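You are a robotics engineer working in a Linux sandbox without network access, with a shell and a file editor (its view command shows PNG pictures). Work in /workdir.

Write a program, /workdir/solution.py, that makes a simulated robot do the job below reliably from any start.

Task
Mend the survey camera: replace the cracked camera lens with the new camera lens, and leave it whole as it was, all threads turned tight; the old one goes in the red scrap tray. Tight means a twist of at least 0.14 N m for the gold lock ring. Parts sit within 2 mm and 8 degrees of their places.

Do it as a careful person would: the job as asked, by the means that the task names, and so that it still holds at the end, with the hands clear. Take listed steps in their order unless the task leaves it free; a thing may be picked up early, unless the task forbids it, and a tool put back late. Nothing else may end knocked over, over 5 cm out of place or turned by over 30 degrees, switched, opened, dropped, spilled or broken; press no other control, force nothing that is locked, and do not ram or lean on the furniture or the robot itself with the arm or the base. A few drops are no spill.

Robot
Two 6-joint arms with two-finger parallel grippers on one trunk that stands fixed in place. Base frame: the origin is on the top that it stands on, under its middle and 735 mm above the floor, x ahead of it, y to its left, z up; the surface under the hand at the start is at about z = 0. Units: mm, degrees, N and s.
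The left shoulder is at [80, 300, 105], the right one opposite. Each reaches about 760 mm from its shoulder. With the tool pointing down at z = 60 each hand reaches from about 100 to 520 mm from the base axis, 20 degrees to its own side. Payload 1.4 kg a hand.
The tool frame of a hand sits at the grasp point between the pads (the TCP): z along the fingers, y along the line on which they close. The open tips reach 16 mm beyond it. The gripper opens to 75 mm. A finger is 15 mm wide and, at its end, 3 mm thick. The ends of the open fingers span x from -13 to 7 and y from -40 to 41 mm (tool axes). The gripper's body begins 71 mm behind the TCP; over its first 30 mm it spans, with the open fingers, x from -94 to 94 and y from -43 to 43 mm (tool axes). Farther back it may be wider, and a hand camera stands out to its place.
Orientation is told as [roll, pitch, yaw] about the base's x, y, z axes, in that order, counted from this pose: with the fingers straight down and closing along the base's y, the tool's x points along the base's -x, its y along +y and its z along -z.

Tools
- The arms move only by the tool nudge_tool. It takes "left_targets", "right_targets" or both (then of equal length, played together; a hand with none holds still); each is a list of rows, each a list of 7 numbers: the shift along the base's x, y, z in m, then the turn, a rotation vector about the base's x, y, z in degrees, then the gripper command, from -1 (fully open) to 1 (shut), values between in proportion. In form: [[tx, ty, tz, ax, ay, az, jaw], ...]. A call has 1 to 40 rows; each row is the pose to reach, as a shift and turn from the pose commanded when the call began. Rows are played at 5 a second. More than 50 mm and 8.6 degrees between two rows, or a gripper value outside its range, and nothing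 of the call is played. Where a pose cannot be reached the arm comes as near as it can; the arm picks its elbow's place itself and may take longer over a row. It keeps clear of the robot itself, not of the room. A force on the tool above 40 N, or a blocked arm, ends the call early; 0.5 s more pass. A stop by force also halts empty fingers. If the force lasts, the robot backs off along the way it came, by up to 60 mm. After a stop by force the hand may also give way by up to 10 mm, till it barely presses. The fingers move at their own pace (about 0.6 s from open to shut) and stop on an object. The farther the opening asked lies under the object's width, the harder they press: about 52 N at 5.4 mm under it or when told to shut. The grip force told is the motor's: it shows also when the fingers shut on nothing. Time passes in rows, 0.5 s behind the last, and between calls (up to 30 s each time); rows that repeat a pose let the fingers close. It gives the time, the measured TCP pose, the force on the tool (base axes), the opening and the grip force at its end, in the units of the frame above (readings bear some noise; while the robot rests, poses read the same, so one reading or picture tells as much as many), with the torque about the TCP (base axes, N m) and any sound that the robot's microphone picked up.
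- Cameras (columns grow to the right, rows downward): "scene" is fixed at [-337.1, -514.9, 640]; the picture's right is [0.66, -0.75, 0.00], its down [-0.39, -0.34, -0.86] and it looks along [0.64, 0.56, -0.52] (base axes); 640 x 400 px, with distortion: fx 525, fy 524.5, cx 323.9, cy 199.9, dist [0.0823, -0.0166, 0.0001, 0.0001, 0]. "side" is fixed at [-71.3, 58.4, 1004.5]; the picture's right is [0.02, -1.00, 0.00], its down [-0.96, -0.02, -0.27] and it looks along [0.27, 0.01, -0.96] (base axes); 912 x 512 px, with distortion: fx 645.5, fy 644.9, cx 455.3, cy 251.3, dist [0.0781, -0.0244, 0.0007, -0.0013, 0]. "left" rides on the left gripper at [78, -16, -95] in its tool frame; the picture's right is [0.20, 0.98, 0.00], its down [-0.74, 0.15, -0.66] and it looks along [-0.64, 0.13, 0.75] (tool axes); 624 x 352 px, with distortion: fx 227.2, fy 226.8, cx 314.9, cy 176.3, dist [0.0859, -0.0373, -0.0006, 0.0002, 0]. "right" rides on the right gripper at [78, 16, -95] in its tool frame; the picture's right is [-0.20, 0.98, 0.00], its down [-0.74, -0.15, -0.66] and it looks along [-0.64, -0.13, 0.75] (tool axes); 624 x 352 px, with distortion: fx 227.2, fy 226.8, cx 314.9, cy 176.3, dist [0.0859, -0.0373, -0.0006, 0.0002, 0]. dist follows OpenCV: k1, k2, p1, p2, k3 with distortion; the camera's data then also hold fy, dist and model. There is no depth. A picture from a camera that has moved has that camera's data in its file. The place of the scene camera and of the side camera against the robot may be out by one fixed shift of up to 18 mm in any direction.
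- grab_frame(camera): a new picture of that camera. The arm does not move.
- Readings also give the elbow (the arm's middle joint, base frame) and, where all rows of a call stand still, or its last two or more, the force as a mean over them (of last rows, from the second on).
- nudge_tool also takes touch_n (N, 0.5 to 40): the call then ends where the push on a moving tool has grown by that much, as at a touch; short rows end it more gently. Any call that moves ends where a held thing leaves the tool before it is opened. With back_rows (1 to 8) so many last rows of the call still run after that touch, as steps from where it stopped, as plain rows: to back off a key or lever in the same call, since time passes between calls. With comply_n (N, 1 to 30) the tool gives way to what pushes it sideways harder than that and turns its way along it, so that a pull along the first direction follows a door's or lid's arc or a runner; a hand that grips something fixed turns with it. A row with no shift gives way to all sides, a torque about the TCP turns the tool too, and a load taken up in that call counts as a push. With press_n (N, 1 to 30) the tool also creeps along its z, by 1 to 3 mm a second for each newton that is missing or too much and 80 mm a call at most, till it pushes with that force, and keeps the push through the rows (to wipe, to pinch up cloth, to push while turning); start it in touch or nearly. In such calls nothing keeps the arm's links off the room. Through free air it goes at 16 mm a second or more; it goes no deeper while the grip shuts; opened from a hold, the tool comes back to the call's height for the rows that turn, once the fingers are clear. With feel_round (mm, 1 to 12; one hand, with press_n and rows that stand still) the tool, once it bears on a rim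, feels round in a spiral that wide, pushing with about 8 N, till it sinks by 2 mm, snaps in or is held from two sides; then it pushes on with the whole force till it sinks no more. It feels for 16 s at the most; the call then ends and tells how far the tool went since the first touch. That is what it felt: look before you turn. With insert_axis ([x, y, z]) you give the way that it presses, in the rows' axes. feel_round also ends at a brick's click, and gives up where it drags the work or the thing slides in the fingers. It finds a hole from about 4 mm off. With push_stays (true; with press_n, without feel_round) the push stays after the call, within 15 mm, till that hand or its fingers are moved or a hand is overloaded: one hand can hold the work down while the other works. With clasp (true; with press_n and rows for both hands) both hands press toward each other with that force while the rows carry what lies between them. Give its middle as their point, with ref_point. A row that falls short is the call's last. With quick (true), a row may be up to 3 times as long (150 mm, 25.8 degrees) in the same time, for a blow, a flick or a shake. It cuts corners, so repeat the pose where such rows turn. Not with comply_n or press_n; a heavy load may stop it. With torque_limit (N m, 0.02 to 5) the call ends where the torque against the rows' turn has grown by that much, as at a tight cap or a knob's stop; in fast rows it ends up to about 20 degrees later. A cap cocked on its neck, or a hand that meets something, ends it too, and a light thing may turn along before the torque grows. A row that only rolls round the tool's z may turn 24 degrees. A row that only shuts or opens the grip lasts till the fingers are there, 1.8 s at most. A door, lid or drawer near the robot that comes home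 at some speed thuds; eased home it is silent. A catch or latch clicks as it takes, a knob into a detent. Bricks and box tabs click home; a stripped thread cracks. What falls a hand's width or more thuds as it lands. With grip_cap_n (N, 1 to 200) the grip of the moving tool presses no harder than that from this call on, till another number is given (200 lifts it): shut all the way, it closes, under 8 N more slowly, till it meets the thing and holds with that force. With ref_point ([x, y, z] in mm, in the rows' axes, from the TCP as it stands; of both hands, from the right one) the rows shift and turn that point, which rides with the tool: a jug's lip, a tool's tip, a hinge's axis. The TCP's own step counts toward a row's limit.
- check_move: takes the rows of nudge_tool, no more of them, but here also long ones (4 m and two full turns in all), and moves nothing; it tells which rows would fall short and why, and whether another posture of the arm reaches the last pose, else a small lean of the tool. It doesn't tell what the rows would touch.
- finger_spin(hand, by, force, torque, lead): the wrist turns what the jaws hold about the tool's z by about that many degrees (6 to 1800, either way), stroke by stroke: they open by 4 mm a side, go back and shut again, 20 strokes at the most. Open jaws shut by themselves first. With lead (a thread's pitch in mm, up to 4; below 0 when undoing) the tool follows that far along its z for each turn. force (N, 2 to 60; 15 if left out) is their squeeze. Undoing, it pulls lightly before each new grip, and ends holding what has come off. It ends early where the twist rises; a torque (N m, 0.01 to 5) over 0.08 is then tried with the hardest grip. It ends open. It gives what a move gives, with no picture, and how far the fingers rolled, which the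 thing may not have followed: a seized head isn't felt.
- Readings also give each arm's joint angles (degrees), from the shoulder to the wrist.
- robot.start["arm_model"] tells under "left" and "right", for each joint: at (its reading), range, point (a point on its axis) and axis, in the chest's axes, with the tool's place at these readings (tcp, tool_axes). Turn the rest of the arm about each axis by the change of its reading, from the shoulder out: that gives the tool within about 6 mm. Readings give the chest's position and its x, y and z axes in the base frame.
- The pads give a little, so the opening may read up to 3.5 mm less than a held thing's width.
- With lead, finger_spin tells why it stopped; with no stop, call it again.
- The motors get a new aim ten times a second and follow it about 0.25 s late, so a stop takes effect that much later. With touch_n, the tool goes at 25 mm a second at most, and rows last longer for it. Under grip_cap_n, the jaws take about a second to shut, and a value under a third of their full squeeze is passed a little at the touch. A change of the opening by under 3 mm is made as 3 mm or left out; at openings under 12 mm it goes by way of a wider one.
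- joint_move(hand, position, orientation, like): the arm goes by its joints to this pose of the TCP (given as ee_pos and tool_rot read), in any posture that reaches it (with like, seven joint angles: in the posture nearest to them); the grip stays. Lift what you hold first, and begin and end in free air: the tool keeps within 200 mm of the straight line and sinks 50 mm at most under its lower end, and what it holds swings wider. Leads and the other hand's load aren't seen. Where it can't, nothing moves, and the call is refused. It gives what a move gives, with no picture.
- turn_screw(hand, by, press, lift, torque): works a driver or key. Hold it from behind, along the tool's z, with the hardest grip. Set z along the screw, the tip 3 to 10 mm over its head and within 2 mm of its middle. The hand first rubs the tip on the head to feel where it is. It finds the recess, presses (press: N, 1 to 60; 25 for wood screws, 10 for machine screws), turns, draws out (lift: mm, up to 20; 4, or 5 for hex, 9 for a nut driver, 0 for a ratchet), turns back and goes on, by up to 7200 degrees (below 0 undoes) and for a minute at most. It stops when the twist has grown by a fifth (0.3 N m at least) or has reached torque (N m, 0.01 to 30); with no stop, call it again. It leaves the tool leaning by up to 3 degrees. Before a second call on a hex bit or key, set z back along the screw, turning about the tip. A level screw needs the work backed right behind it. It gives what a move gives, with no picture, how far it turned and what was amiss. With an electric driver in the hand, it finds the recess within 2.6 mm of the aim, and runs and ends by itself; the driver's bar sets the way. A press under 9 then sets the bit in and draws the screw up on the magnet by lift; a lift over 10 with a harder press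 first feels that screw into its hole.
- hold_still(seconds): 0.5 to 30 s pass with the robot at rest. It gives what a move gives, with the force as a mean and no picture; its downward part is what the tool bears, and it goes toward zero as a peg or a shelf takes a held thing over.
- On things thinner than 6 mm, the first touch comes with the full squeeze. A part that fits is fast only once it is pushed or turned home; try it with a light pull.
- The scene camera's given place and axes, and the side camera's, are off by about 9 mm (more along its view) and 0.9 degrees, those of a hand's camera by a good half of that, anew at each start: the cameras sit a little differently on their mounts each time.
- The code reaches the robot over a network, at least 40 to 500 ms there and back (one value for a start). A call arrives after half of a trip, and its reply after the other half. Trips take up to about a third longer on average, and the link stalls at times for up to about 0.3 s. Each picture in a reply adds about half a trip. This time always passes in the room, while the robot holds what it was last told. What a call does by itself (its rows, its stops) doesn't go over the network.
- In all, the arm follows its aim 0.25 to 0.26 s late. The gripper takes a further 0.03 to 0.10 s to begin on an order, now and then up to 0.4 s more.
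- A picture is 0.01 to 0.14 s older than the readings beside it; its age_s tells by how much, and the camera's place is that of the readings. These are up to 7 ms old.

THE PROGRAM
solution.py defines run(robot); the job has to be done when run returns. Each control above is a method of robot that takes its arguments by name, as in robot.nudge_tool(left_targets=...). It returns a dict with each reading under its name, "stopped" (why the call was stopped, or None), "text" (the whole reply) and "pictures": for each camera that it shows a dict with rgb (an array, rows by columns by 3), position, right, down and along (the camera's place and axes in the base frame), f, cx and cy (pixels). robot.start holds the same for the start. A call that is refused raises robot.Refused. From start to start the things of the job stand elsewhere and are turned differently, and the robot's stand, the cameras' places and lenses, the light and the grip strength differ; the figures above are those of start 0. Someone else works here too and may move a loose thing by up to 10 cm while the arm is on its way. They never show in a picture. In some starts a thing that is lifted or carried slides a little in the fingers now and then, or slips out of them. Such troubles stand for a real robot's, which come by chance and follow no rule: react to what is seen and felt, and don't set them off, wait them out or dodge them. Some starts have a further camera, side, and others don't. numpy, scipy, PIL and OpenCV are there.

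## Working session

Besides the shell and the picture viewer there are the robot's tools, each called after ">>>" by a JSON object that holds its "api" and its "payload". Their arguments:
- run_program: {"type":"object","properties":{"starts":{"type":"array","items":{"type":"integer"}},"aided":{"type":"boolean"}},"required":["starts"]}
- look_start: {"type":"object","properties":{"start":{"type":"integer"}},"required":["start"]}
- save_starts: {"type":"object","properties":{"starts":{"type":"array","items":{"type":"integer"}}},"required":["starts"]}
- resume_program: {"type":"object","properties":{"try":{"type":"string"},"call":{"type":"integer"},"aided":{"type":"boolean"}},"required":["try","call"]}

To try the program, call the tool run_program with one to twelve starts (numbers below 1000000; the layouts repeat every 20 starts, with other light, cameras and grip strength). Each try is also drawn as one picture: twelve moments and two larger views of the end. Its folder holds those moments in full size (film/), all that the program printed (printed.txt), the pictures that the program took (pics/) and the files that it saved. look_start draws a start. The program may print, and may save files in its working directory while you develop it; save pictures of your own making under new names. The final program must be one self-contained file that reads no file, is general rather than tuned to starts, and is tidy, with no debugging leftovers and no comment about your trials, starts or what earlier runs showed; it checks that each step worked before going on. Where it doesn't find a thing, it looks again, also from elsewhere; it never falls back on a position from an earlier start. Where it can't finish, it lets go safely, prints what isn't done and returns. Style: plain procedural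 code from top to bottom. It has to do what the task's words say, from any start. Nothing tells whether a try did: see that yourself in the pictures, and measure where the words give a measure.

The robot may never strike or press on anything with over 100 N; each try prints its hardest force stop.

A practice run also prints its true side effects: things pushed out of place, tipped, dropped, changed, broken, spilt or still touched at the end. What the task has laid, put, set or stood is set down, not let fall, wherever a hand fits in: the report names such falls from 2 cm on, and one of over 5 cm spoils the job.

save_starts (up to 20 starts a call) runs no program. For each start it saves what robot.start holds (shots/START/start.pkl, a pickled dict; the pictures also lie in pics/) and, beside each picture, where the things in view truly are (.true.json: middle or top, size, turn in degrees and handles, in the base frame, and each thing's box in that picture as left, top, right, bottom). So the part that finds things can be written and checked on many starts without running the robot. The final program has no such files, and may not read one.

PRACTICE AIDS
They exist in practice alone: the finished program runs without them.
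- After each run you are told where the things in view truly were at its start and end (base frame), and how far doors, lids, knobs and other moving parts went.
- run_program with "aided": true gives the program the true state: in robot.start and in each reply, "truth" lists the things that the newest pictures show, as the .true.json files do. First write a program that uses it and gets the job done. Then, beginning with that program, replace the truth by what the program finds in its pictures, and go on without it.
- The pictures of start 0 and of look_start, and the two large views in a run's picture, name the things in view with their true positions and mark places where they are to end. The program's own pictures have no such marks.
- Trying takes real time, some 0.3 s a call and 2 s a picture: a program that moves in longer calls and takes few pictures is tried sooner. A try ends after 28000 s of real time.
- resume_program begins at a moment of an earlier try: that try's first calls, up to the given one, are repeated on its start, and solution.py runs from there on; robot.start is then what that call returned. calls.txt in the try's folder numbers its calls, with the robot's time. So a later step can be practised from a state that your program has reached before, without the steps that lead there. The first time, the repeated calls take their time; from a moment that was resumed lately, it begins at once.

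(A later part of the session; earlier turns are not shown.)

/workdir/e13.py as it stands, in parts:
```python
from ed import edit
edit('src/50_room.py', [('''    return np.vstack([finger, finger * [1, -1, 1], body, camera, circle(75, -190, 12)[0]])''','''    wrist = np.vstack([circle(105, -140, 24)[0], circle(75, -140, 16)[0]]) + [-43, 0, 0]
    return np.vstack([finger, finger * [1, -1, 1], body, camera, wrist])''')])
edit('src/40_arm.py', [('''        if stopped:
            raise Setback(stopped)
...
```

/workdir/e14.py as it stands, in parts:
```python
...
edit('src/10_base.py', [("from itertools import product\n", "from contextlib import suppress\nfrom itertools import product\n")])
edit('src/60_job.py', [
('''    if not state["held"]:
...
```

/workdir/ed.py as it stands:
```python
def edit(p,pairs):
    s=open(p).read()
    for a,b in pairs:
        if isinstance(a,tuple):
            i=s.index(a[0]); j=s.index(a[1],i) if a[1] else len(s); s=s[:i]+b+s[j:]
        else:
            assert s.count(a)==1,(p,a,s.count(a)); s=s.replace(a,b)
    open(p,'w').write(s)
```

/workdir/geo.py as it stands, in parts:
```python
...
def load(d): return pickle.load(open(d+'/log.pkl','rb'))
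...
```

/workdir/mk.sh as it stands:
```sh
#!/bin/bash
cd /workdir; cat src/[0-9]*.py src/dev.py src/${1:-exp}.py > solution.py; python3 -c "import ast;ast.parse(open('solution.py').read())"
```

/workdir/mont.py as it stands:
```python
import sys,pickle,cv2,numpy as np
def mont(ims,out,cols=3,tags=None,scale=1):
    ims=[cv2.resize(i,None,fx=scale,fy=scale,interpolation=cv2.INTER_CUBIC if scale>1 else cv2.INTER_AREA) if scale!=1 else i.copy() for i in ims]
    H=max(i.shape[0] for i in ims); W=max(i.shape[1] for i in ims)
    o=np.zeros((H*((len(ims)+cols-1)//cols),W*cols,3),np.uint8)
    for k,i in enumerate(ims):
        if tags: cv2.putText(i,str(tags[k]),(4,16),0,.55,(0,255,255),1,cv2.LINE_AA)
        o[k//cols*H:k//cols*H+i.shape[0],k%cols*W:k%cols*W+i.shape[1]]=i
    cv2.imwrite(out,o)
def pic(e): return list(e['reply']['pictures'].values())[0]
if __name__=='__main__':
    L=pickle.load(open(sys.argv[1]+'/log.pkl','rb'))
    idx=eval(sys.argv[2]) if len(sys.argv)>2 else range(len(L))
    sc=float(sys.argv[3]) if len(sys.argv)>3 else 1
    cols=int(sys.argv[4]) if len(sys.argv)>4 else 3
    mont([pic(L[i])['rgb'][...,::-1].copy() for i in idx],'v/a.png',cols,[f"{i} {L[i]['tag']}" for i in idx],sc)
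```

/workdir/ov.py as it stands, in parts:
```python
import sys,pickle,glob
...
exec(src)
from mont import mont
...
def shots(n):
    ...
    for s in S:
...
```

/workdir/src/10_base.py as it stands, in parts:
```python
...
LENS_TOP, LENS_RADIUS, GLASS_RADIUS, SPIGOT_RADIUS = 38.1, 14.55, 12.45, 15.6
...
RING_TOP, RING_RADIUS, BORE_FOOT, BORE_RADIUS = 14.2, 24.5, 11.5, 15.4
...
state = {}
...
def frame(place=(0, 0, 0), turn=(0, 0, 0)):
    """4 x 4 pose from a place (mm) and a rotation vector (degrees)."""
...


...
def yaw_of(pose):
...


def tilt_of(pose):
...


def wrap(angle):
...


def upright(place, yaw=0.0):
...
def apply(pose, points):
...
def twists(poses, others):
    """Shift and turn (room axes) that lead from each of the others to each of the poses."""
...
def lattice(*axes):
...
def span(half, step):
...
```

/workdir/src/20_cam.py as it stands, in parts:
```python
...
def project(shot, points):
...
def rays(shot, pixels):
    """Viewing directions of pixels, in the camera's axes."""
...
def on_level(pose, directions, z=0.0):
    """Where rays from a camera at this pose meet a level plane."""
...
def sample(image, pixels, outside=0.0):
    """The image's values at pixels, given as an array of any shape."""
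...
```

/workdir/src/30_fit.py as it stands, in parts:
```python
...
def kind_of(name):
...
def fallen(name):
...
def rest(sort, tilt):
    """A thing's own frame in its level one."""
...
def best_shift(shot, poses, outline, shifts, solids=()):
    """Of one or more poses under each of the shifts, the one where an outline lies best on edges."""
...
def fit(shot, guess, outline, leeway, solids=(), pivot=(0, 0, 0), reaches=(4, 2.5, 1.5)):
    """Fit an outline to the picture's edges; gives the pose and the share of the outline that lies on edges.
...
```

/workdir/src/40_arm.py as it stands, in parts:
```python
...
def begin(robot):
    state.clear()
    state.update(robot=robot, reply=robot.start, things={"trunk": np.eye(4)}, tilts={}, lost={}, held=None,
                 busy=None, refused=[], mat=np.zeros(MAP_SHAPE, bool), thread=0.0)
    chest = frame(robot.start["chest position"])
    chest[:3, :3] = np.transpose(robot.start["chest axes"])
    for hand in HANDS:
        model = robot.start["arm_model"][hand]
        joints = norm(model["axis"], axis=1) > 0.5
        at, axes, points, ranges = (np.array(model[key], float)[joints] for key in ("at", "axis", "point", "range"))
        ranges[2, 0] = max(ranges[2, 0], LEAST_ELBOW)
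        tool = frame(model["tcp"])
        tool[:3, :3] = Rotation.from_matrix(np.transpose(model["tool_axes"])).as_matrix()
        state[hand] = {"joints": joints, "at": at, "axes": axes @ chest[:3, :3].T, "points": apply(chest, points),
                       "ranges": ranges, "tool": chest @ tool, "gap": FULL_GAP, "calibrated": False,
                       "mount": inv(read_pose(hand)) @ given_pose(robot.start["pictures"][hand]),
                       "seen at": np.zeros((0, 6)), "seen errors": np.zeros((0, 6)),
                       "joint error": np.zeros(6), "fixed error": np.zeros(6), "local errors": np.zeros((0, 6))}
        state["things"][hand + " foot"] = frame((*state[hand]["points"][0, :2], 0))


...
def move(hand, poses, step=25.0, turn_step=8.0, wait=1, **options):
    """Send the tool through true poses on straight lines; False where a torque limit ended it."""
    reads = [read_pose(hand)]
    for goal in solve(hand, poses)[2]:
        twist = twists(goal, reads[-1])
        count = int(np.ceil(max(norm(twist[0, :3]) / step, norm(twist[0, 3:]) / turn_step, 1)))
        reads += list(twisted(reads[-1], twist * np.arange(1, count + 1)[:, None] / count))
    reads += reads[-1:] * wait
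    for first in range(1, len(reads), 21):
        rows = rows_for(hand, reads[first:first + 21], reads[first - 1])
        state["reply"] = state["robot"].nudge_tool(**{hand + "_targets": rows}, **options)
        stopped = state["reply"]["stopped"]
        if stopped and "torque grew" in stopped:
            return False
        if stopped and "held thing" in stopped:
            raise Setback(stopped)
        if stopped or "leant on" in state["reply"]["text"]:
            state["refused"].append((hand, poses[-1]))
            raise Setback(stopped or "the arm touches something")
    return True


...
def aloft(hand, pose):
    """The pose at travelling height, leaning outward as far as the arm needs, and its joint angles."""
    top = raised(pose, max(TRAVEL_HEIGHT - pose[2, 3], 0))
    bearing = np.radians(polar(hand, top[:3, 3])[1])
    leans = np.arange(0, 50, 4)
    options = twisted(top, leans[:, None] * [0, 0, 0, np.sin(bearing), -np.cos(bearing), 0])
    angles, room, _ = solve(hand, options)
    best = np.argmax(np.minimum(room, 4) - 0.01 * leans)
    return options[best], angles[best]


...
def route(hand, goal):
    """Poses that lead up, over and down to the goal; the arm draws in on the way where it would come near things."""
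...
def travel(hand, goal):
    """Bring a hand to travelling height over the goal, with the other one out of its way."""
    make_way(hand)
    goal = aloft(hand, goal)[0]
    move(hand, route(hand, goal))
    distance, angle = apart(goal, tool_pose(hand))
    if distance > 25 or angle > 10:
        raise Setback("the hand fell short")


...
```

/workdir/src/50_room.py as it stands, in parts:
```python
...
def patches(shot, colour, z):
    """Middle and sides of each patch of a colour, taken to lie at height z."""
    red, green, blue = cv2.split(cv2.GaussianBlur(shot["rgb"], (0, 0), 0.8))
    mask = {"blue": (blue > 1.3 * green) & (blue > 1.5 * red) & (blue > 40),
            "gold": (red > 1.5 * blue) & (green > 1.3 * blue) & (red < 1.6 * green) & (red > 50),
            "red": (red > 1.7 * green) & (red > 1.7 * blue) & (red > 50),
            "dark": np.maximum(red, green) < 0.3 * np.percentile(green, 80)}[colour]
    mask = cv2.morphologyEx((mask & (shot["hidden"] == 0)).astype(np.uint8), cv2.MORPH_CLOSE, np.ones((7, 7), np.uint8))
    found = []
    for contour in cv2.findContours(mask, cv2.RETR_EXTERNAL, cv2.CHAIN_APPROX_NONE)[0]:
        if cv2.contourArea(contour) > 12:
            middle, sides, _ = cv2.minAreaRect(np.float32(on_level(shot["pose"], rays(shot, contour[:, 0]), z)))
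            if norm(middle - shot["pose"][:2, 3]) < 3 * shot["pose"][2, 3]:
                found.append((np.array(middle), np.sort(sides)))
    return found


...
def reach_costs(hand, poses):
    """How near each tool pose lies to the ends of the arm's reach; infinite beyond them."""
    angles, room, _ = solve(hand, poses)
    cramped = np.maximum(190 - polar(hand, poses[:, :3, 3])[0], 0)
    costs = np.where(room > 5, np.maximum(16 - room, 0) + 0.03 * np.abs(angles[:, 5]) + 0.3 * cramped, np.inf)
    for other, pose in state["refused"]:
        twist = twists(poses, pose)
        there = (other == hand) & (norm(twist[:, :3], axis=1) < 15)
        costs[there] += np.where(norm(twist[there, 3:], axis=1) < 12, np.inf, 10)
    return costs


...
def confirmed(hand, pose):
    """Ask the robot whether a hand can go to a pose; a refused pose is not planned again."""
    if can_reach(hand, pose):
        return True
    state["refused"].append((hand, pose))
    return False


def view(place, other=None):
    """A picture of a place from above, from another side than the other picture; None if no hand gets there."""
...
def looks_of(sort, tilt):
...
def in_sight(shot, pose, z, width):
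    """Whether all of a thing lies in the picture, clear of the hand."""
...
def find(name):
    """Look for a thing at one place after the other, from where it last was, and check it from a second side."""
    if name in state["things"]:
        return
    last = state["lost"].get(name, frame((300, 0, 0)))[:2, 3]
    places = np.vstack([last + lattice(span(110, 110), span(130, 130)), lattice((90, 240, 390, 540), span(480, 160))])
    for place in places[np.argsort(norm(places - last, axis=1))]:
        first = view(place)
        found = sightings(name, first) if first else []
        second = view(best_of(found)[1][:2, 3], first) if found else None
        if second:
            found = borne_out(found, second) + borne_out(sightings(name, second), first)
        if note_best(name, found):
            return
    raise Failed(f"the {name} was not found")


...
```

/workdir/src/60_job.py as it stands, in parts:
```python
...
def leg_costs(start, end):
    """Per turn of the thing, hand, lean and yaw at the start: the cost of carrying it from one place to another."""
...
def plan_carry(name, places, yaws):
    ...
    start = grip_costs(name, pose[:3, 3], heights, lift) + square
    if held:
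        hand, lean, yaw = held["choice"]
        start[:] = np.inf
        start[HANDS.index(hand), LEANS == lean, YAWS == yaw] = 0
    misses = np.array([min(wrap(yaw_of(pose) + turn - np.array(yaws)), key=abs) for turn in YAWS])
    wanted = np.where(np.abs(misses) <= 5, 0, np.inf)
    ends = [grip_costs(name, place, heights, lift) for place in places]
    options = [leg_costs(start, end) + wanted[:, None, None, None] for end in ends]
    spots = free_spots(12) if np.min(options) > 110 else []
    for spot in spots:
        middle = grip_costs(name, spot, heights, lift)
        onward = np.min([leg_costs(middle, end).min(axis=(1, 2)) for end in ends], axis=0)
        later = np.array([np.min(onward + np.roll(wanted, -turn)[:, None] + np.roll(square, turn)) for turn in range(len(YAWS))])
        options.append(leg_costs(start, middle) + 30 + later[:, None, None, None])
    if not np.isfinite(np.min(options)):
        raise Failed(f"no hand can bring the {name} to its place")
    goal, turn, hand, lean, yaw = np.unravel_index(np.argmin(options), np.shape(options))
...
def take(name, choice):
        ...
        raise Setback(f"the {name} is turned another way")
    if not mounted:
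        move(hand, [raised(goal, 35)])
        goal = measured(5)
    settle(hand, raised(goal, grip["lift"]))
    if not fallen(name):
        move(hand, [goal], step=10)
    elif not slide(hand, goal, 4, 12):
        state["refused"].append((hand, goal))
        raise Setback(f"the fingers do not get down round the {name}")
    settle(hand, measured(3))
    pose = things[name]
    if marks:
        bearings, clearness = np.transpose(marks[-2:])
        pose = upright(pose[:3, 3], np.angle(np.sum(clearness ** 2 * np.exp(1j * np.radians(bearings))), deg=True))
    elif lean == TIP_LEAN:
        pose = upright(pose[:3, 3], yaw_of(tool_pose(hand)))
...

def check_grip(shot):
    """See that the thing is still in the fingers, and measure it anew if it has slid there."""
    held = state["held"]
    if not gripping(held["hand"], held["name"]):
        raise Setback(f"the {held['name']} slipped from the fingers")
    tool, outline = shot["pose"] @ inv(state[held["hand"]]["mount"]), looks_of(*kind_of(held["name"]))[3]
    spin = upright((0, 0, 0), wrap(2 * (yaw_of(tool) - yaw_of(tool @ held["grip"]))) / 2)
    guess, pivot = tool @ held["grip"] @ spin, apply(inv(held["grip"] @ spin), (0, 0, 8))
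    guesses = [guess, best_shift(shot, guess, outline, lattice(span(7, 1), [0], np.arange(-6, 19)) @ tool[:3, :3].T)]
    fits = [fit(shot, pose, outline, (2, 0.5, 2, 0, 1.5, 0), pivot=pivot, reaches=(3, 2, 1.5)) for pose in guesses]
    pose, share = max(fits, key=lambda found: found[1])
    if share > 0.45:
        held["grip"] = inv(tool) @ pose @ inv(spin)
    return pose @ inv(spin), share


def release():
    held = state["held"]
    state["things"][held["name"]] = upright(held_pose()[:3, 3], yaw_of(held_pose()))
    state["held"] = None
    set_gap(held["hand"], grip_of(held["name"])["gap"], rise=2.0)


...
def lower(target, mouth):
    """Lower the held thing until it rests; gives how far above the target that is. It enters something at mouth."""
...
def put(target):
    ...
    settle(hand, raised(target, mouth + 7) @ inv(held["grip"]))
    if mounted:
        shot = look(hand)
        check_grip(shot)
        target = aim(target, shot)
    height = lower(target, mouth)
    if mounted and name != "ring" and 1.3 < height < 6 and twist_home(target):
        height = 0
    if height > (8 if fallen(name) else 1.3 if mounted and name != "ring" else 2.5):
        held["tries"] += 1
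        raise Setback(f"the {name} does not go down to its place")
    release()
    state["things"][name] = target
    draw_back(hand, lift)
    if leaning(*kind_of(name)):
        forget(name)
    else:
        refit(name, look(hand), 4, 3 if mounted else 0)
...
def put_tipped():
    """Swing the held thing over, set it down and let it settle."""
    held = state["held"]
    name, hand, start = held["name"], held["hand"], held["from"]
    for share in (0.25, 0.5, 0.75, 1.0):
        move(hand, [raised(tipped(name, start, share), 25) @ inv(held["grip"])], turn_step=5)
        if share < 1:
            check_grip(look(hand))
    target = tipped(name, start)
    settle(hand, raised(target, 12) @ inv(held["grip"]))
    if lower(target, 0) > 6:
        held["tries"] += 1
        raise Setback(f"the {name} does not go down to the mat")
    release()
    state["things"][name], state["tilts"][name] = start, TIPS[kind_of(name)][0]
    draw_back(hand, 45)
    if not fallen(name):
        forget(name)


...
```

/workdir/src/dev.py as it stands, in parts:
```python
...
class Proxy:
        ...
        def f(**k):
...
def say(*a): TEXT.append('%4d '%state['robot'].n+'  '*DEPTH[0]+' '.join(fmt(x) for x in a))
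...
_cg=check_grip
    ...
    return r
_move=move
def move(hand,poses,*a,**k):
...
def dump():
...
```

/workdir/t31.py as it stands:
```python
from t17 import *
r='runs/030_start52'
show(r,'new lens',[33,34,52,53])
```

```bash
cd /workdir; f=runs/030_start52/log.txt; n=$(grep -n "look 102" $f | cut -d: -f1); tail -n +$n $f | cut -c1-330 | awk 'NR>8 && NR<24'; tail -n +$n $f | grep -E " look " | sed -E 's/jump.*//' | awk '{printf "%s:%s %s %s %s; ", $3,$4,$6,$7,$8}' | cut -c1-900; python3 - <<'EOF'
from ov import *
S=shots('runs/030_start52')
cv2.imwrite('v/a.png',np.vstack([np.hstack([S[i]['u8'][...,::-1] for i in r]) for r in ((33,34),(52,53))]))
EOF
```

```text
 516         .move 1 <[208.1 485.8  31.7] y136.9 t48.7> miss [ 0.2  0.3  0.2  0.2 -0.2 -0.2] F [-0.4  0.1  1.1] gap 36.7
 517         .move 1 <[208.1 485.8  29.3] y136.9 t48.7> miss [-0.7  0.8 -0.1  0.   0.3  0. ] F [-2.  -1.1  0.3] gap 36.7
 518         .move 1 <[208.1 485.8  26.7] y136.9 t48.7> miss [ 0.4  0.2 -0.  -0.   0.3 -0.2] F [0.3 0.1 0.8] gap 36.7
 518       slide left <[208.1 485.8  26.7] y136.9 t48.7> 2.50 9 -> True
 518       slide left <[208.1 485.8  26.7] y136.9 t48.7> 5 9 -> True
 519         .move 1 <[208.1 485.8  24.2] y136.9 t48.7> miss [-0.3  0.4  0.1  0.1  0.  -0.1] F [ 0.8 -0.4  0.5] gap 36.7
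 520         .move 1 <[208.1 485.8  21.8] y136.9 t48.7> miss [-0.3  0.1  1.3  0.2  0.  -0.3] F [1.  0.1 3.2] gap 36.7
 521         .move 1 <[208.1 485.8  20.6] y136.9 t48.7> miss [-1.2  0.7  1.9  0.3  0.5 -0.4] F [ 0.6 -0.8  7.2] gap 36.7
 521       slide left <[208.1 485.8  17.7] y136.9 t48.7> 2.50 5 -> False
 521      -> -0.87
 522       .move 1 <[206.9 486.4  24.5] y136.5 t49.3> miss [ 1.8 -0.7 -3.4 -0.3 -0.5  0.2] F [-1.9 -0.4 -0.9] gap 56.6
 523       .move 1 <[208.7 485.7  66.1] y136.7 t48.7> miss [ 1.5  1.1 -1.5  0.2 -0.4  0.2] F [-0.1 -0.2 -1.9] gap 56.6
 523   find new lens
 523     view [202.73 490.73]
 524       !! check_move left hand would fall short: row 1 (row 1: joint 4, 6 at its end (1 is at the shoulder); short by 14.0 mm and 1.0 degrees; another posture of the arm reaches the last pose)
102:left <[210.4 489. 53.9]; 103:left <[355.8 321.1 139.5]; 104:left <[224.9 180.5 141.1]; 105:left <[476.4 455.1 140.6]; 106:right <[120.6 105.3 138.8]; 107:left <[457.1 319.7 136.7]; 108:left <[369.2 167.5 140.8]; 109:left <[507.3 173.5 141.8]; 110:left <[231.6 23.8 140.6]; 111:left <[139.4 40.2 138.7]; 112:left <[335.3 42.4 141.1]; 113:right <[ 516.1 -202.; 114:right <[452.5 -71.9 134.3]; 115:right <[ 221. -175.8; 116:left <[ 119.7 -104.; 117:right <[ 360.4 -169.2; 118:right <[ 480.4 -183.6; 119:right <[ 245.5 -318.8; 120:left <[ 112.2 -195.8; 121:right <[ 357.3 -321.1; 122:right <[ 477.2 -321.9; 123:right <[ 220.7 -461.7; 124:right <[ 91.1 -480.5; 125:right <[ 361.4 -468.6; 126:right <[ 477.9 -458.5; 
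```

View /workdir/v/a.png

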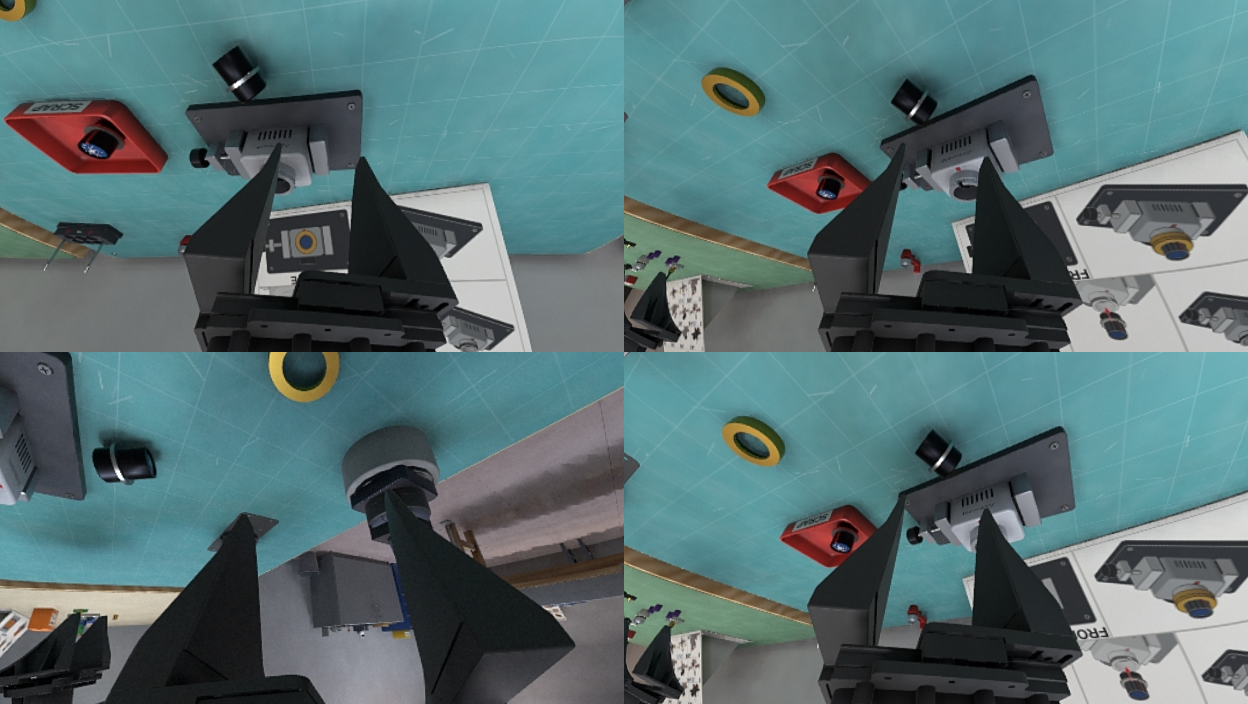

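```bash
cd /workdir; for r in 58 42 54; do echo "== $r"; f=runs/030_start$r/log.txt; grep -A14 "EXC" $f | grep -E "look|note_best|take|put|EXC|tipp" | sed -E 's/jump.*gap//' | cut -c1-170 | head -9; done; python3 - <<'EOF'
from ov import *
import glob
for r in sorted(glob.glob('runs/030_start*'))[:12]:
    S=shots(r); s=[x for x in S if 'vise' in x['things'] and 'ring' in x['things']][0]; V=s['things']['vise']
    im=cv2.GaussianBlur(s['rgb'],(0,0),.8); m=np.maximum(im[...,0],im[...,1])/np.percentile(im[...,1],80)
    P=apply(V,lattice(span(50,10),[70,80,90,-75,-90],[12])); px=project(s,P); ok=sample(s['hidden'],px,1)==0
    print(r[-2:],np.percentile(sample(m,px)[ok],[10,50]).round(2),end=' ')
EOF
```

```text
== 58
 200     EXC refit Setback('the new lens is not where it was') share 0.04
 208       look 30 left sure <[282.6 190.5 140.5] y-20.7 t11.5>  69.0 gold[301, -417, 7] y68 t0 crack[239, -236, 24] y-119 t0 new[277, 133, 20] y-158 t0
== 42
 144     EXC slide Setback('stopped in row 2 (left hand): the held thing left the tool; the commanded pose is now the measured one')
 148       look 19 left sure <[357.9  18.5 138.5] y-40.3 t23.5>  49.7 gold[380, 0, 82] y147 t0 crack[380, 0, 83] y-90 t0 new[360, 117, 20] y-19 t2
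 154       look 20 right sure <[366.4 -29.3 142.4] y59.2 t23.4>  74.9 gold[380, 0, 82] y147 t0 crack[380, 0, 83] y-90 t0 new[360, 117, 20] y-19 t2
 154     note_best ring ((2.27, <[380.2  -0.5  74.2] y0.2 t0.0>, (ring, 0)), (2.25, <[380.2  -0.7  74.8] y0.2 t0.0>, (ring, 0))) -> True
 281     EXC slide Setback('stopped in row 2 (left hand): the held thing left the tool; the commanded pose is now the measured one')
 288       look 47 left sure <[292.4 231.7 140.4] y-20.0 t12.0>  50.2 gold[319, 222, 7] y172 t0 crack[358, -236, 24] y-119 t0 new[380, 0, 83] y-92 t0
 291       look 48 left sure <[316.2 220.3 140.1] y-99.6 t0.6>  50.2 gold[319, 222, 7] y172 t0 crack[358, -236, 24] y-119 t0 new[380, 0, 83] y-92 t0
== 54
 168     EXC put Setback('stopped in row 10 (right hand): the held thing left the tool; the commanded pose is now the measured one')
 172       look 25 right sure <[ 317.6 -205.8  140.3] y20.9 t11.5>  49.9 gold[279, -459, 7] y64 t0 crack[414, -265, 19] y156 t103 new[214, -100, 20] y2 t0
 175       look 26 right sure <[ 383.9 -326.   142.2] y58.6 t24.3>  49.9 gold[279, -459, 7] y64 t0 crack[414, -265, 19] y156 t103 new[214, -100, 20] y2 t0
 175     note_best old lens ((1.73, <[ 414.8 -269.1    0. ] y110.5 t0.0>, (lens, 103)), (1.67, <[ 415.7 -268.5    0. ] y109.9 t0.0>, (lens, 103))) -> True
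 175   tipping_grip old lens -> None
41 [0.31 0.5 ] 42 [0.32 0.49] 44 [0.33 0.52] 45 [0.27 0.48] 46 [0.34 0.53] 47 [0.33 0.51] 50 [0.23 0.5 ] 52 [0.36 0.54] 53 [0.35 0.54] 54 [0.41 0.6 ] 57 [0.31 0.51] 58 [0.4  0.62] 
```

```bash
cd /workdir; cat > t32.py <<'EOF'
from ov import *
import glob,os
# collect shots that show a fallen, loose lens or ring
out=[]
for r in sorted(glob.glob('runs/0[123]*_start*')):
    if int(r[5:8])<18 or not os.path.exists(r+'/shots.pkl'): continue
    S=pickle.load(open(r+'/shots.pkl','rb'))
    for i,s in enumerate(S):
        for o in s['truth'] or []:
            n={'gol':'ring','cra':'old lens','new':'new lens'}.get(o['name'][:3])
            if n and o.get('tilt',0)>15 and o['centre'][2]<45 and s['sure'] and s['tool'][2,3]>125 and not s['held'] and 'vise' in s['things']:
                out.append((r,i,n,o,s))
pickle.dump(out,open('fallen.pkl','wb')); print(len(out))
EOF
python3 t32.py; cat > t33.py <<'EOF'
from ov import *
def prep(s):
    s=dict(s); s['u8']=cv2.imdecode(s['jpg'],1); s['rgb']=s['u8'].astype(np.float32); s['hidden']=np.unpackbits(s['hidden'])[:352*624].reshape(352,624); return s
def cases():
    for r,i,n,o,s in pickle.load(open('fallen.pkl','rb')):
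        s=prep(s); c=np.array(o['centre'])
        if in_sight(s,frame((*c[:2],0)),c[2],50) and norm(c-s['pose'][:3,3])<400: yield r,i,n,o,s,c
def pat(shot,z,th,op,cl):
    red, green, blue = cv2.split(cv2.GaussianBlur(shot["rgb"], (0, 0), 0.8))
    mask=((np.maximum(red, green) < th * np.percentile(green, 80))&(shot['hidden']==0)).astype(np.uint8)
    if op[0]: mask=cv2.morphologyEx(mask,cv2.MORPH_OPEN,np.ones((op[0],)*2,np.uint8))
    mask=cv2.morphologyEx(mask,cv2.MORPH_CLOSE,np.ones((cl,cl),np.uint8))
    if op[1]: mask=cv2.morphologyEx(mask,cv2.MORPH_OPEN,np.ones((op[1],)*2,np.uint8))
    found=[]
    for contour in cv2.findContours(mask, cv2.RETR_EXTERNAL, cv2.CHAIN_APPROX_NONE)[0]:
        if cv2.contourArea(contour) > 12:
            middle, sides, _ = cv2.minAreaRect(np.float32(on_level(shot["pose"], rays(shot, contour[:, 0]), z)))
            if norm(middle - shot["pose"][:2, 3]) < 3 * shot["pose"][2, 3] and min(sides)>12 and max(sides)<80: found.append(np.array(middle))
    return found
if __name__=='__main__':
  C=[c for c in cases() if c[2]!='ring']; print(len(C))
  for th,op,cl in [(.3,(0,0),7),(.3,(0,11),7),(.3,(7,0),7),(.22,(0,0),7),(.22,(0,9),7),(.22,(5,0),9),(.3,(7,0),11),(.25,(7,0),11),(.16,(0,9),9)]:
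    miss=[];cnt=0
    for r,i,n,o,s,c in C:
        P=pat(s,20,th,op,cl); cnt+=len(P)
        if not P or min(norm(p-c[:2]) for p in P)>15: miss.append('%s/%d'%(r[5:8]+r[14:],i))
    print(th,op,cl,len(miss),'%.1f'%(cnt/len(C)),' '.join(miss[:9]))
EOF
python3 t33.py
```

```text
474
95
0.3 (0, 0) 7 12 2.4 02722/72 02824/119 02824/121 03052/33 03052/34 03052/37 03052/39 03052/43 03052/45
0.3 (0, 11) 7 3 2.7 02722/72 03052/54 03052/87
0.3 (7, 0) 7 2 2.6 03052/54 03052/87
0.22 (0, 0) 7 11 2.3 02723/65 02824/121 03052/33 03052/34 03052/37 03052/39 03052/43 03052/45 03052/53
0.22 (0, 9) 7 2 2.7 02723/65 03052/87
0.22 (5, 0) 9 5 2.6 02723/65 03052/33 03052/37 03052/54 03052/87
0.3 (7, 0) 11 3 2.4 03052/33 03052/54 03052/87
0.25 (7, 0) 11 2 2.4 02723/65 03052/87
0.16 (0, 9) 9 7 2.0 02321/26 02321/27 02321/28 02322/24 02723/65 02821/25 03052/87
```

```bash
cd /workdir; cat > t34.py <<'EOF'
import pickle,glob,os
out=[]
for r in sorted(glob.glob('runs/0[123]*_start*')):
    if int(r[5:8])<18 or not os.path.exists(r+'/shots.pkl'): continue
    S=pickle.load(open(r+'/shots.pkl','rb')); seq=None
    for i,s in enumerate(S):
        h=s['held']
        if not h or 'tilts' not in s and int(r[5:8])>=22: seq=None; continue
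        o=[o for o in s['truth'] or [] if o['name'].startswith({'ring':'gold','old lens':'crack','new lens':'new'}[h['name']])]
        if seq is None or not (seq[0][2]['held']['from']==h['from']).all(): seq=[]; out.append(seq)
        seq.append((r,i,s,o and o[0]))
pickle.dump(out,open('held.pkl','wb')); print(len(out),sum(map(len,out)))
EOF
python3 t34.py; cat > t35.py <<'EOF'
from t33 import *
def A(shot,held):
    tool, outline = shot["pose"] @ inv(shot['mount']), looks_of(*kind_of(held["name"]))[3]
    spin = upright((0, 0, 0), wrap(2 * (yaw_of(tool) - yaw_of(tool @ held["grip"]))) / 2)
    guess, pivot = tool @ held["grip"] @ spin, apply(inv(held["grip"] @ spin), (0, 0, 8))
    guesses = [guess, best_shift(shot, guess, outline, lattice(span(7, 1), [0], np.arange(-6, 19)) @ tool[:3, :3].T)]
    fits = [fit(shot, pose, outline, (2, 0.5, 2, 0, 1.5, 0), pivot=pivot, reaches=(3, 2, 1.5)) for pose in guesses]
    pose, share = max(fits, key=lambda found: found[1])
    if share > 0.45: held["grip"] = inv(tool) @ pose @ inv(spin)
    return share
def mk(lx,lz,lt,bonus,xs=0,least=0.45):
  def B(shot,held):
    tool, outline = shot["pose"] @ inv(shot['mount']), looks_of(*kind_of(held["name"]))[3]
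    spin = upright((0, 0, 0), wrap(2 * (yaw_of(tool) - yaw_of(tool @ held["grip"]))) / 2)
    guess, pivot = tool @ held["grip"] @ spin, apply(inv(held["grip"] @ spin), (0, 0, 8))
    guesses = [guess, best_shift(shot, guess, outline, lattice(span(xs, 1), [0], np.arange(0, 19)) @ tool[:3, :3].T)]
    fits = [fit(shot, pose, outline, (lx, 0.3, lz, 0, lt, 0), pivot=pivot, reaches=(3, 2, 1.5)) for pose in guesses]
    pose, share = fits[int(fits[1][1]>fits[0][1]+bonus)]
    if share > least: held["grip"] = inv(tool) @ pose @ inv(spin)
    return share
  return B
SEQ=[[(r,i,prep(s),o) for r,i,s,o in q] for q in pickle.load(open('held.pkl','rb')) if len(q)>1 and q[0][3]]
def ev(f,tag):
    E=[];bad=[]
    for q in SEQ:
        s0=q[0][2]; held=dict(s0['held']); name=held['name']
        state.clear(); state['tilts']=s0.get('tilts',{}); mid=np.array([0,0,RING_TOP/2 if name=='ring' else LENS_TOP/2])
        own=rest(*kind_of(name))
        off=np.array(q[0][3]['centre'])-apply(held['from']@own,mid)
        for r,i,s,o in q[1:]:
            if not o or abs(s['gap']-s0['gap'])>3: continue
            sh=f(s,held); P=s['pose']@inv(s['mount'])@held['grip']@own
            e=apply(P,mid)+off-o['centre']; E.append([norm(e[:2]),abs(e[2]),abs(tilt_of(P)-o['tilt']),fallen(name)])
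            if E[-1][0]>3.5 or E[-1][1]>3.5 or E[-1][2]>5: bad.append('%s/%d%s:%s'%(r[5:8]+r[14:],i,name[0]+'f'*fallen(name),','.join('%.0f'%x for x in E[-1][:3])))
    E=np.array(E); U=E[E[:,3]==0,:3]; print(tag,len(E),'rms upright',np.sqrt((np.minimum(U,5)**2).mean(0)),len(bad),' '.join(bad[:16]))
if __name__=='__main__':
    ev(lambda s,h:0,'none'); ev(A,'A'); ev(mk(.5,1.5,1,.05),'B'); ev(mk(.3,1,.7,.05),'C')
EOF
time python3 t35.py
```

```text
308 1291bash:  7410 Killed                     python3 t35.py

real	0m41.888s
user	0m4.340s
sys	0m19.697s
```

```bash
cd /workdir; free -m | head -2; df -h . | tail -1; python3 - <<'EOF'
s=open('t35.py').read()
s=s.replace("[(r,i,prep(s),o) for r,i,s,o in q]","q").replace("            sh=f(s,held)","            s=prep(s); sh=f(s,held)")
open('t35.py','w').write(s)
EOF
time python3 t35.py
```

```text
               total        used        free      shared  buff/cache   available
Mem:            3984         260        3821          13          52        3723
/dev/vda        252G  6.3G   75G   8% /
none 968 rms upright [1.18 1.31 1.34] 81 01815/27r:1,0,179 01815/28r:1,0,177 01815/29r:2,0,179 01815/51r:2,1,180 01815/52r:3,3,180 01815/53r:2,3,180 01815/54r:2,2,180 01815/55r:2,3,180 01815/56r:2,3,179 01815/57r:2,2,179 01815/58r:2,5,176 01815/59r:2,5,177 01815/65r:2,0,180 01815/66r:1,0,179 01815/67r:1,0,179 01815/68r:1,1,178
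A 968 rms upright [1.17 0.98 1.39] 155 01815/27r:1,1,180 01815/28r:1,0,178 01815/29r:1,1,180 01815/51r:1,0,180 01815/52r:1,1,180 01815/53r:1,1,180 01815/54r:1,1,180 01815/55r:1,1,180 01815/56r:1,0,180 01815/57r:1,1,180 01815/58r:1,1,173 01815/59r:0,0,180 01815/65r:2,0,180 01815/66r:2,0,178 01815/67r:1,1,180 01815/68r:2,1,179
B 968 rms upright [1.07 0.89 1.32] 134 01815/27r:1,1,180 01815/28r:1,0,178 01815/29r:1,0,180 01815/51r:1,0,180 01815/52r:1,0,180 01815/53r:1,1,180 01815/54r:1,1,180 01815/55r:1,1,180 01815/56r:1,0,180 01815/57r:1,1,180 01815/58r:1,1,174 01815/59r:0,0,180 01815/65r:2,0,180 01815/66r:2,0,178 01815/67r:1,1,180 01815/68r:2,1,179
C 968 rms upright [1.06 0.88 1.31] 105 01815/27r:1,1,180 01815/28r:1,0,178 01815/29r:1,0,180 01815/51r:1,0,180 01815/52r:2,0,179 01815/53r:1,0,180 01815/54r:1,1,179 01815/55r:1,0,180 01815/56r:1,0,180 01815/57r:1,1,180 01815/58r:1,0,174 01815/59r:0,0,180 01815/65r:2,0,180 01815/66r:2,0,178 01815/67r:1,1,180 01815/68r:2,1,179
real	2m28.220s
user	2m21.876s
sys	0m6.303s
```

```bash
cd /workdir; python3 - <<'EOF'
s=open('t35.py').read()
s=s.replace("        own=rest(*kind_of(name))\n","        own=rest(*kind_of(name))\n        if abs(kind_of(name)[1]-q[0][3]['tilt'])>8 or s0['held']['choice'][1]<0 and not fallen(name): continue\n")
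s=s[:s.index("    E=np.array(E)")]+'''    E=np.array(E)
    for k in (0,1):
        U=E[E[:,3]==k,:3]; b=[x for x in bad if ('f:' in x)==k]; print(tag,k,len(U),'rms',np.sqrt((np.minimum(U,5)**2).mean(0)),len(b),' '.join(b[:9]))
if __name__=='__main__':
    ev(lambda s,h:0,'none'); ev(mk(.3,1,.7,.05),'C'); ev(mk(.2,1,.4,.1,0,.55),'D')
'''
open('t35.py','w').write(s)
EOF
time python3 t35.py
```

```text
none 0 683 rms [1.15 1.27 0.57] 24 01816/44n:1,16,1 01816/45n:1,16,0 01819/42r:4,0,0 01921/24o:0,17,1 01921/25o:1,16,0 01930/34n:0,6,2 01930/35n:0,6,1 02021/11n:2,11,0 02121/45r:1,5,2
none 1 227 rms [1.42 1.09 1.28] 13 02523/81nf:4,1,0 02523/147rf:2,2,40 02523/148rf:1,2,76 02523/149rf:1,2,110 02523/196rf:1,6,4 02824/130nf:4,1,2 02824/131nf:4,1,2 02824/173rf:4,1,0 02824/174rf:4,1,0
C 0 683 rms [1.04 0.87 0.5 ] 5 01921/24o:0,17,1 01921/25o:1,16,0 02928/27o:4,3,0 02928/28o:4,3,2 02936/36n:2,4,0
C 1 227 rms [1.92 2.15 2.73] 55 02522/59rf:3,4,4 02522/73rf:1,4,4 02522/82rf:3,4,3 02522/83rf:3,3,6 02522/84rf:3,5,1 02522/85rf:3,5,5 02522/103rf:2,5,3 02522/104rf:4,5,0 02522/105rf:3,5,5
D 0 683 rms [1.03 0.91 0.49] 4 01921/24o:0,17,1 01921/25o:1,16,0 02423/30r:3,7,0 02936/36n:2,4,0
D 1 227 rms [1.4  1.29 1.71] 9 02523/147rf:1,0,40 02523/148rf:1,0,77 02523/149rf:2,1,111 02523/196rf:1,6,4 02824/167rf:4,2,1 02824/175rf:6,3,1 03052/83nf:0,5,8 03052/84nf:0,5,6 03052/85nf:1,6,4
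real	1m38.462s
user	1m34.861s
sys	0m3.719s
```

```bash
cd /workdir; cat > e15.py <<'EOF'
from ed import edit
edit('src/40_arm.py', [
('busy=None, refused=[], mat=', 'busy=None, blocked=[], refused=[], mat='),
('            state["refused"].append((hand, poses[-1]))', '            state["blocked"].append((hand, poses[-1]))'),
('    return options[best], angles[best]\n', '    return options[best], np.clip(angles[best], *(state[hand]["ranges"] + [3, -3]).T)\n'),
('''    move(hand, route(hand, goal))
    distance''', '''    move(hand, route(hand, goal))
    state["refused"].clear()
    distance'''),
])
edit('src/50_room.py', [
('''    mask = cv2.morphologyEx((mask & (shot["hidden"] == 0)).astype(np.uint8), cv2.MORPH_CLOSE, np.ones((7, 7), np.uint8))
''','''    mask = (mask & (shot["hidden"] == 0)).astype(np.uint8)
    for operation in [cv2.MORPH_OPEN] * (colour == "dark") + [cv2.MORPH_CLOSE]:
        mask = cv2.morphologyEx(mask, operation, np.ones((7, 7), np.uint8))
'''),
('in state["refused"]:', 'in state["blocked"] + state["refused"]:'),
('a refused pose is not planned again.', 'a refused pose is not planned again from here.'),
('''    for place in places[np.argsort(norm(places - last, axis=1))]:
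        first = view(place)
''','''    for aside, place in product((0, 60), places[np.argsort(norm(places - last, axis=1))]):
        first = view(place + aside)
'''),
])
edit('src/60_job.py', [
('        state["refused"].append((hand, goal))', '        state["blocked"].append((hand, goal))'),
('''    options = [leg_costs(start, end) + wanted[:, None, None, None] for end in ends]
''','''    ways = norm((places - pose[:3, 3])[:, :2], axis=1)
    options = [leg_costs(start, end) + wanted[:, None, None, None] + 0.1 * (way - ways.min()) for end, way in zip(ends, ways)]
'''),
(('    guesses = [guess, best_shift(shot, guess, outline, lattice(span(7, 1)', 'def release'),
'''    slid = best_shift(shot, guess, outline, np.arange(19)[:, None] * tool[:3, 2])
    fits = [fit(shot, pose, outline, (0.2, 0.3, 1, 0, 0.4, 0), pivot=pivot, reaches=(3, 2, 1.5)) for pose in (guess, slid)]
    pose, share = fits[int(fits[1][1] > fits[0][1] + 0.1)]
    if share > 0.52:
        held["grip"] = inv(tool) @ pose @ inv(spin)


'''),
('''    if height > (8 if fallen(name) else 1.3 if mounted and name != "ring" else 2.5):
''','''    allowed = (2.5 if name == "ring" else 1.3) if mounted else (8 if fallen(name) else 2.5) + 6 * held["tries"]
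    if height > allowed:
'''),
])
edit('src/dev.py', [(("def check_grip(shot):","_move=move"),'''def check_grip(shot):
    before=state['held']['grip']; _cg(shot); now=state['held']['grip']
    say('grip change',np.r_[apply(now,(0,0,10))-apply(before,(0,0,10)),twists(now,before)[0,3:]].round(1),state['share'])
''')])
EOF
python3 e15.py; ./mk.sh; grep -n "refused\|blocked" src/[0-9]*.py | cut -c1-140; python3 t31.py
```

```text
src/40_arm.py:8:                 busy=None, blocked=[], refused=[], mat=np.zeros(MAP_SHAPE, bool), thread=0.0)
src/40_arm.py:163:            state["blocked"].append((hand, poses[-1]))
src/40_arm.py:244:    state["refused"].clear()
src/50_room.py:90:    for other, pose in state["blocked"] + state["refused"]:
src/50_room.py:105:    """Ask the robot whether a hand can go to a pose; a refused pose is not planned again from here."""
src/50_room.py:108:    state["refused"].append((hand, pose))
src/60_job.py:137:        state["blocked"].append((hand, goal))
030_start52 33 (103, 247) [(103, 0.87, 2, 0, -154)] 16.9s
030_start52 34 (103, 252) [(103, 1.02, 2, 0, -154)] 7.1s
030_start52 52 (103, 301) [(103, 1.01, 1, 0, -156)] 1.4s
030_start52 53 (103, 246) [(103, 1.09, 1, 0, -153)] 2.1s
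```

```bash
cd /workdir; python3 - <<'EOF'
from ed import edit
edit('src/60_job.py',[('    if lower(target, 0) > 6:','    if lower(target, 0) > 6 + 6 * held["tries"]:')])
EOF
./mk.sh
```

```text
(no output)
```

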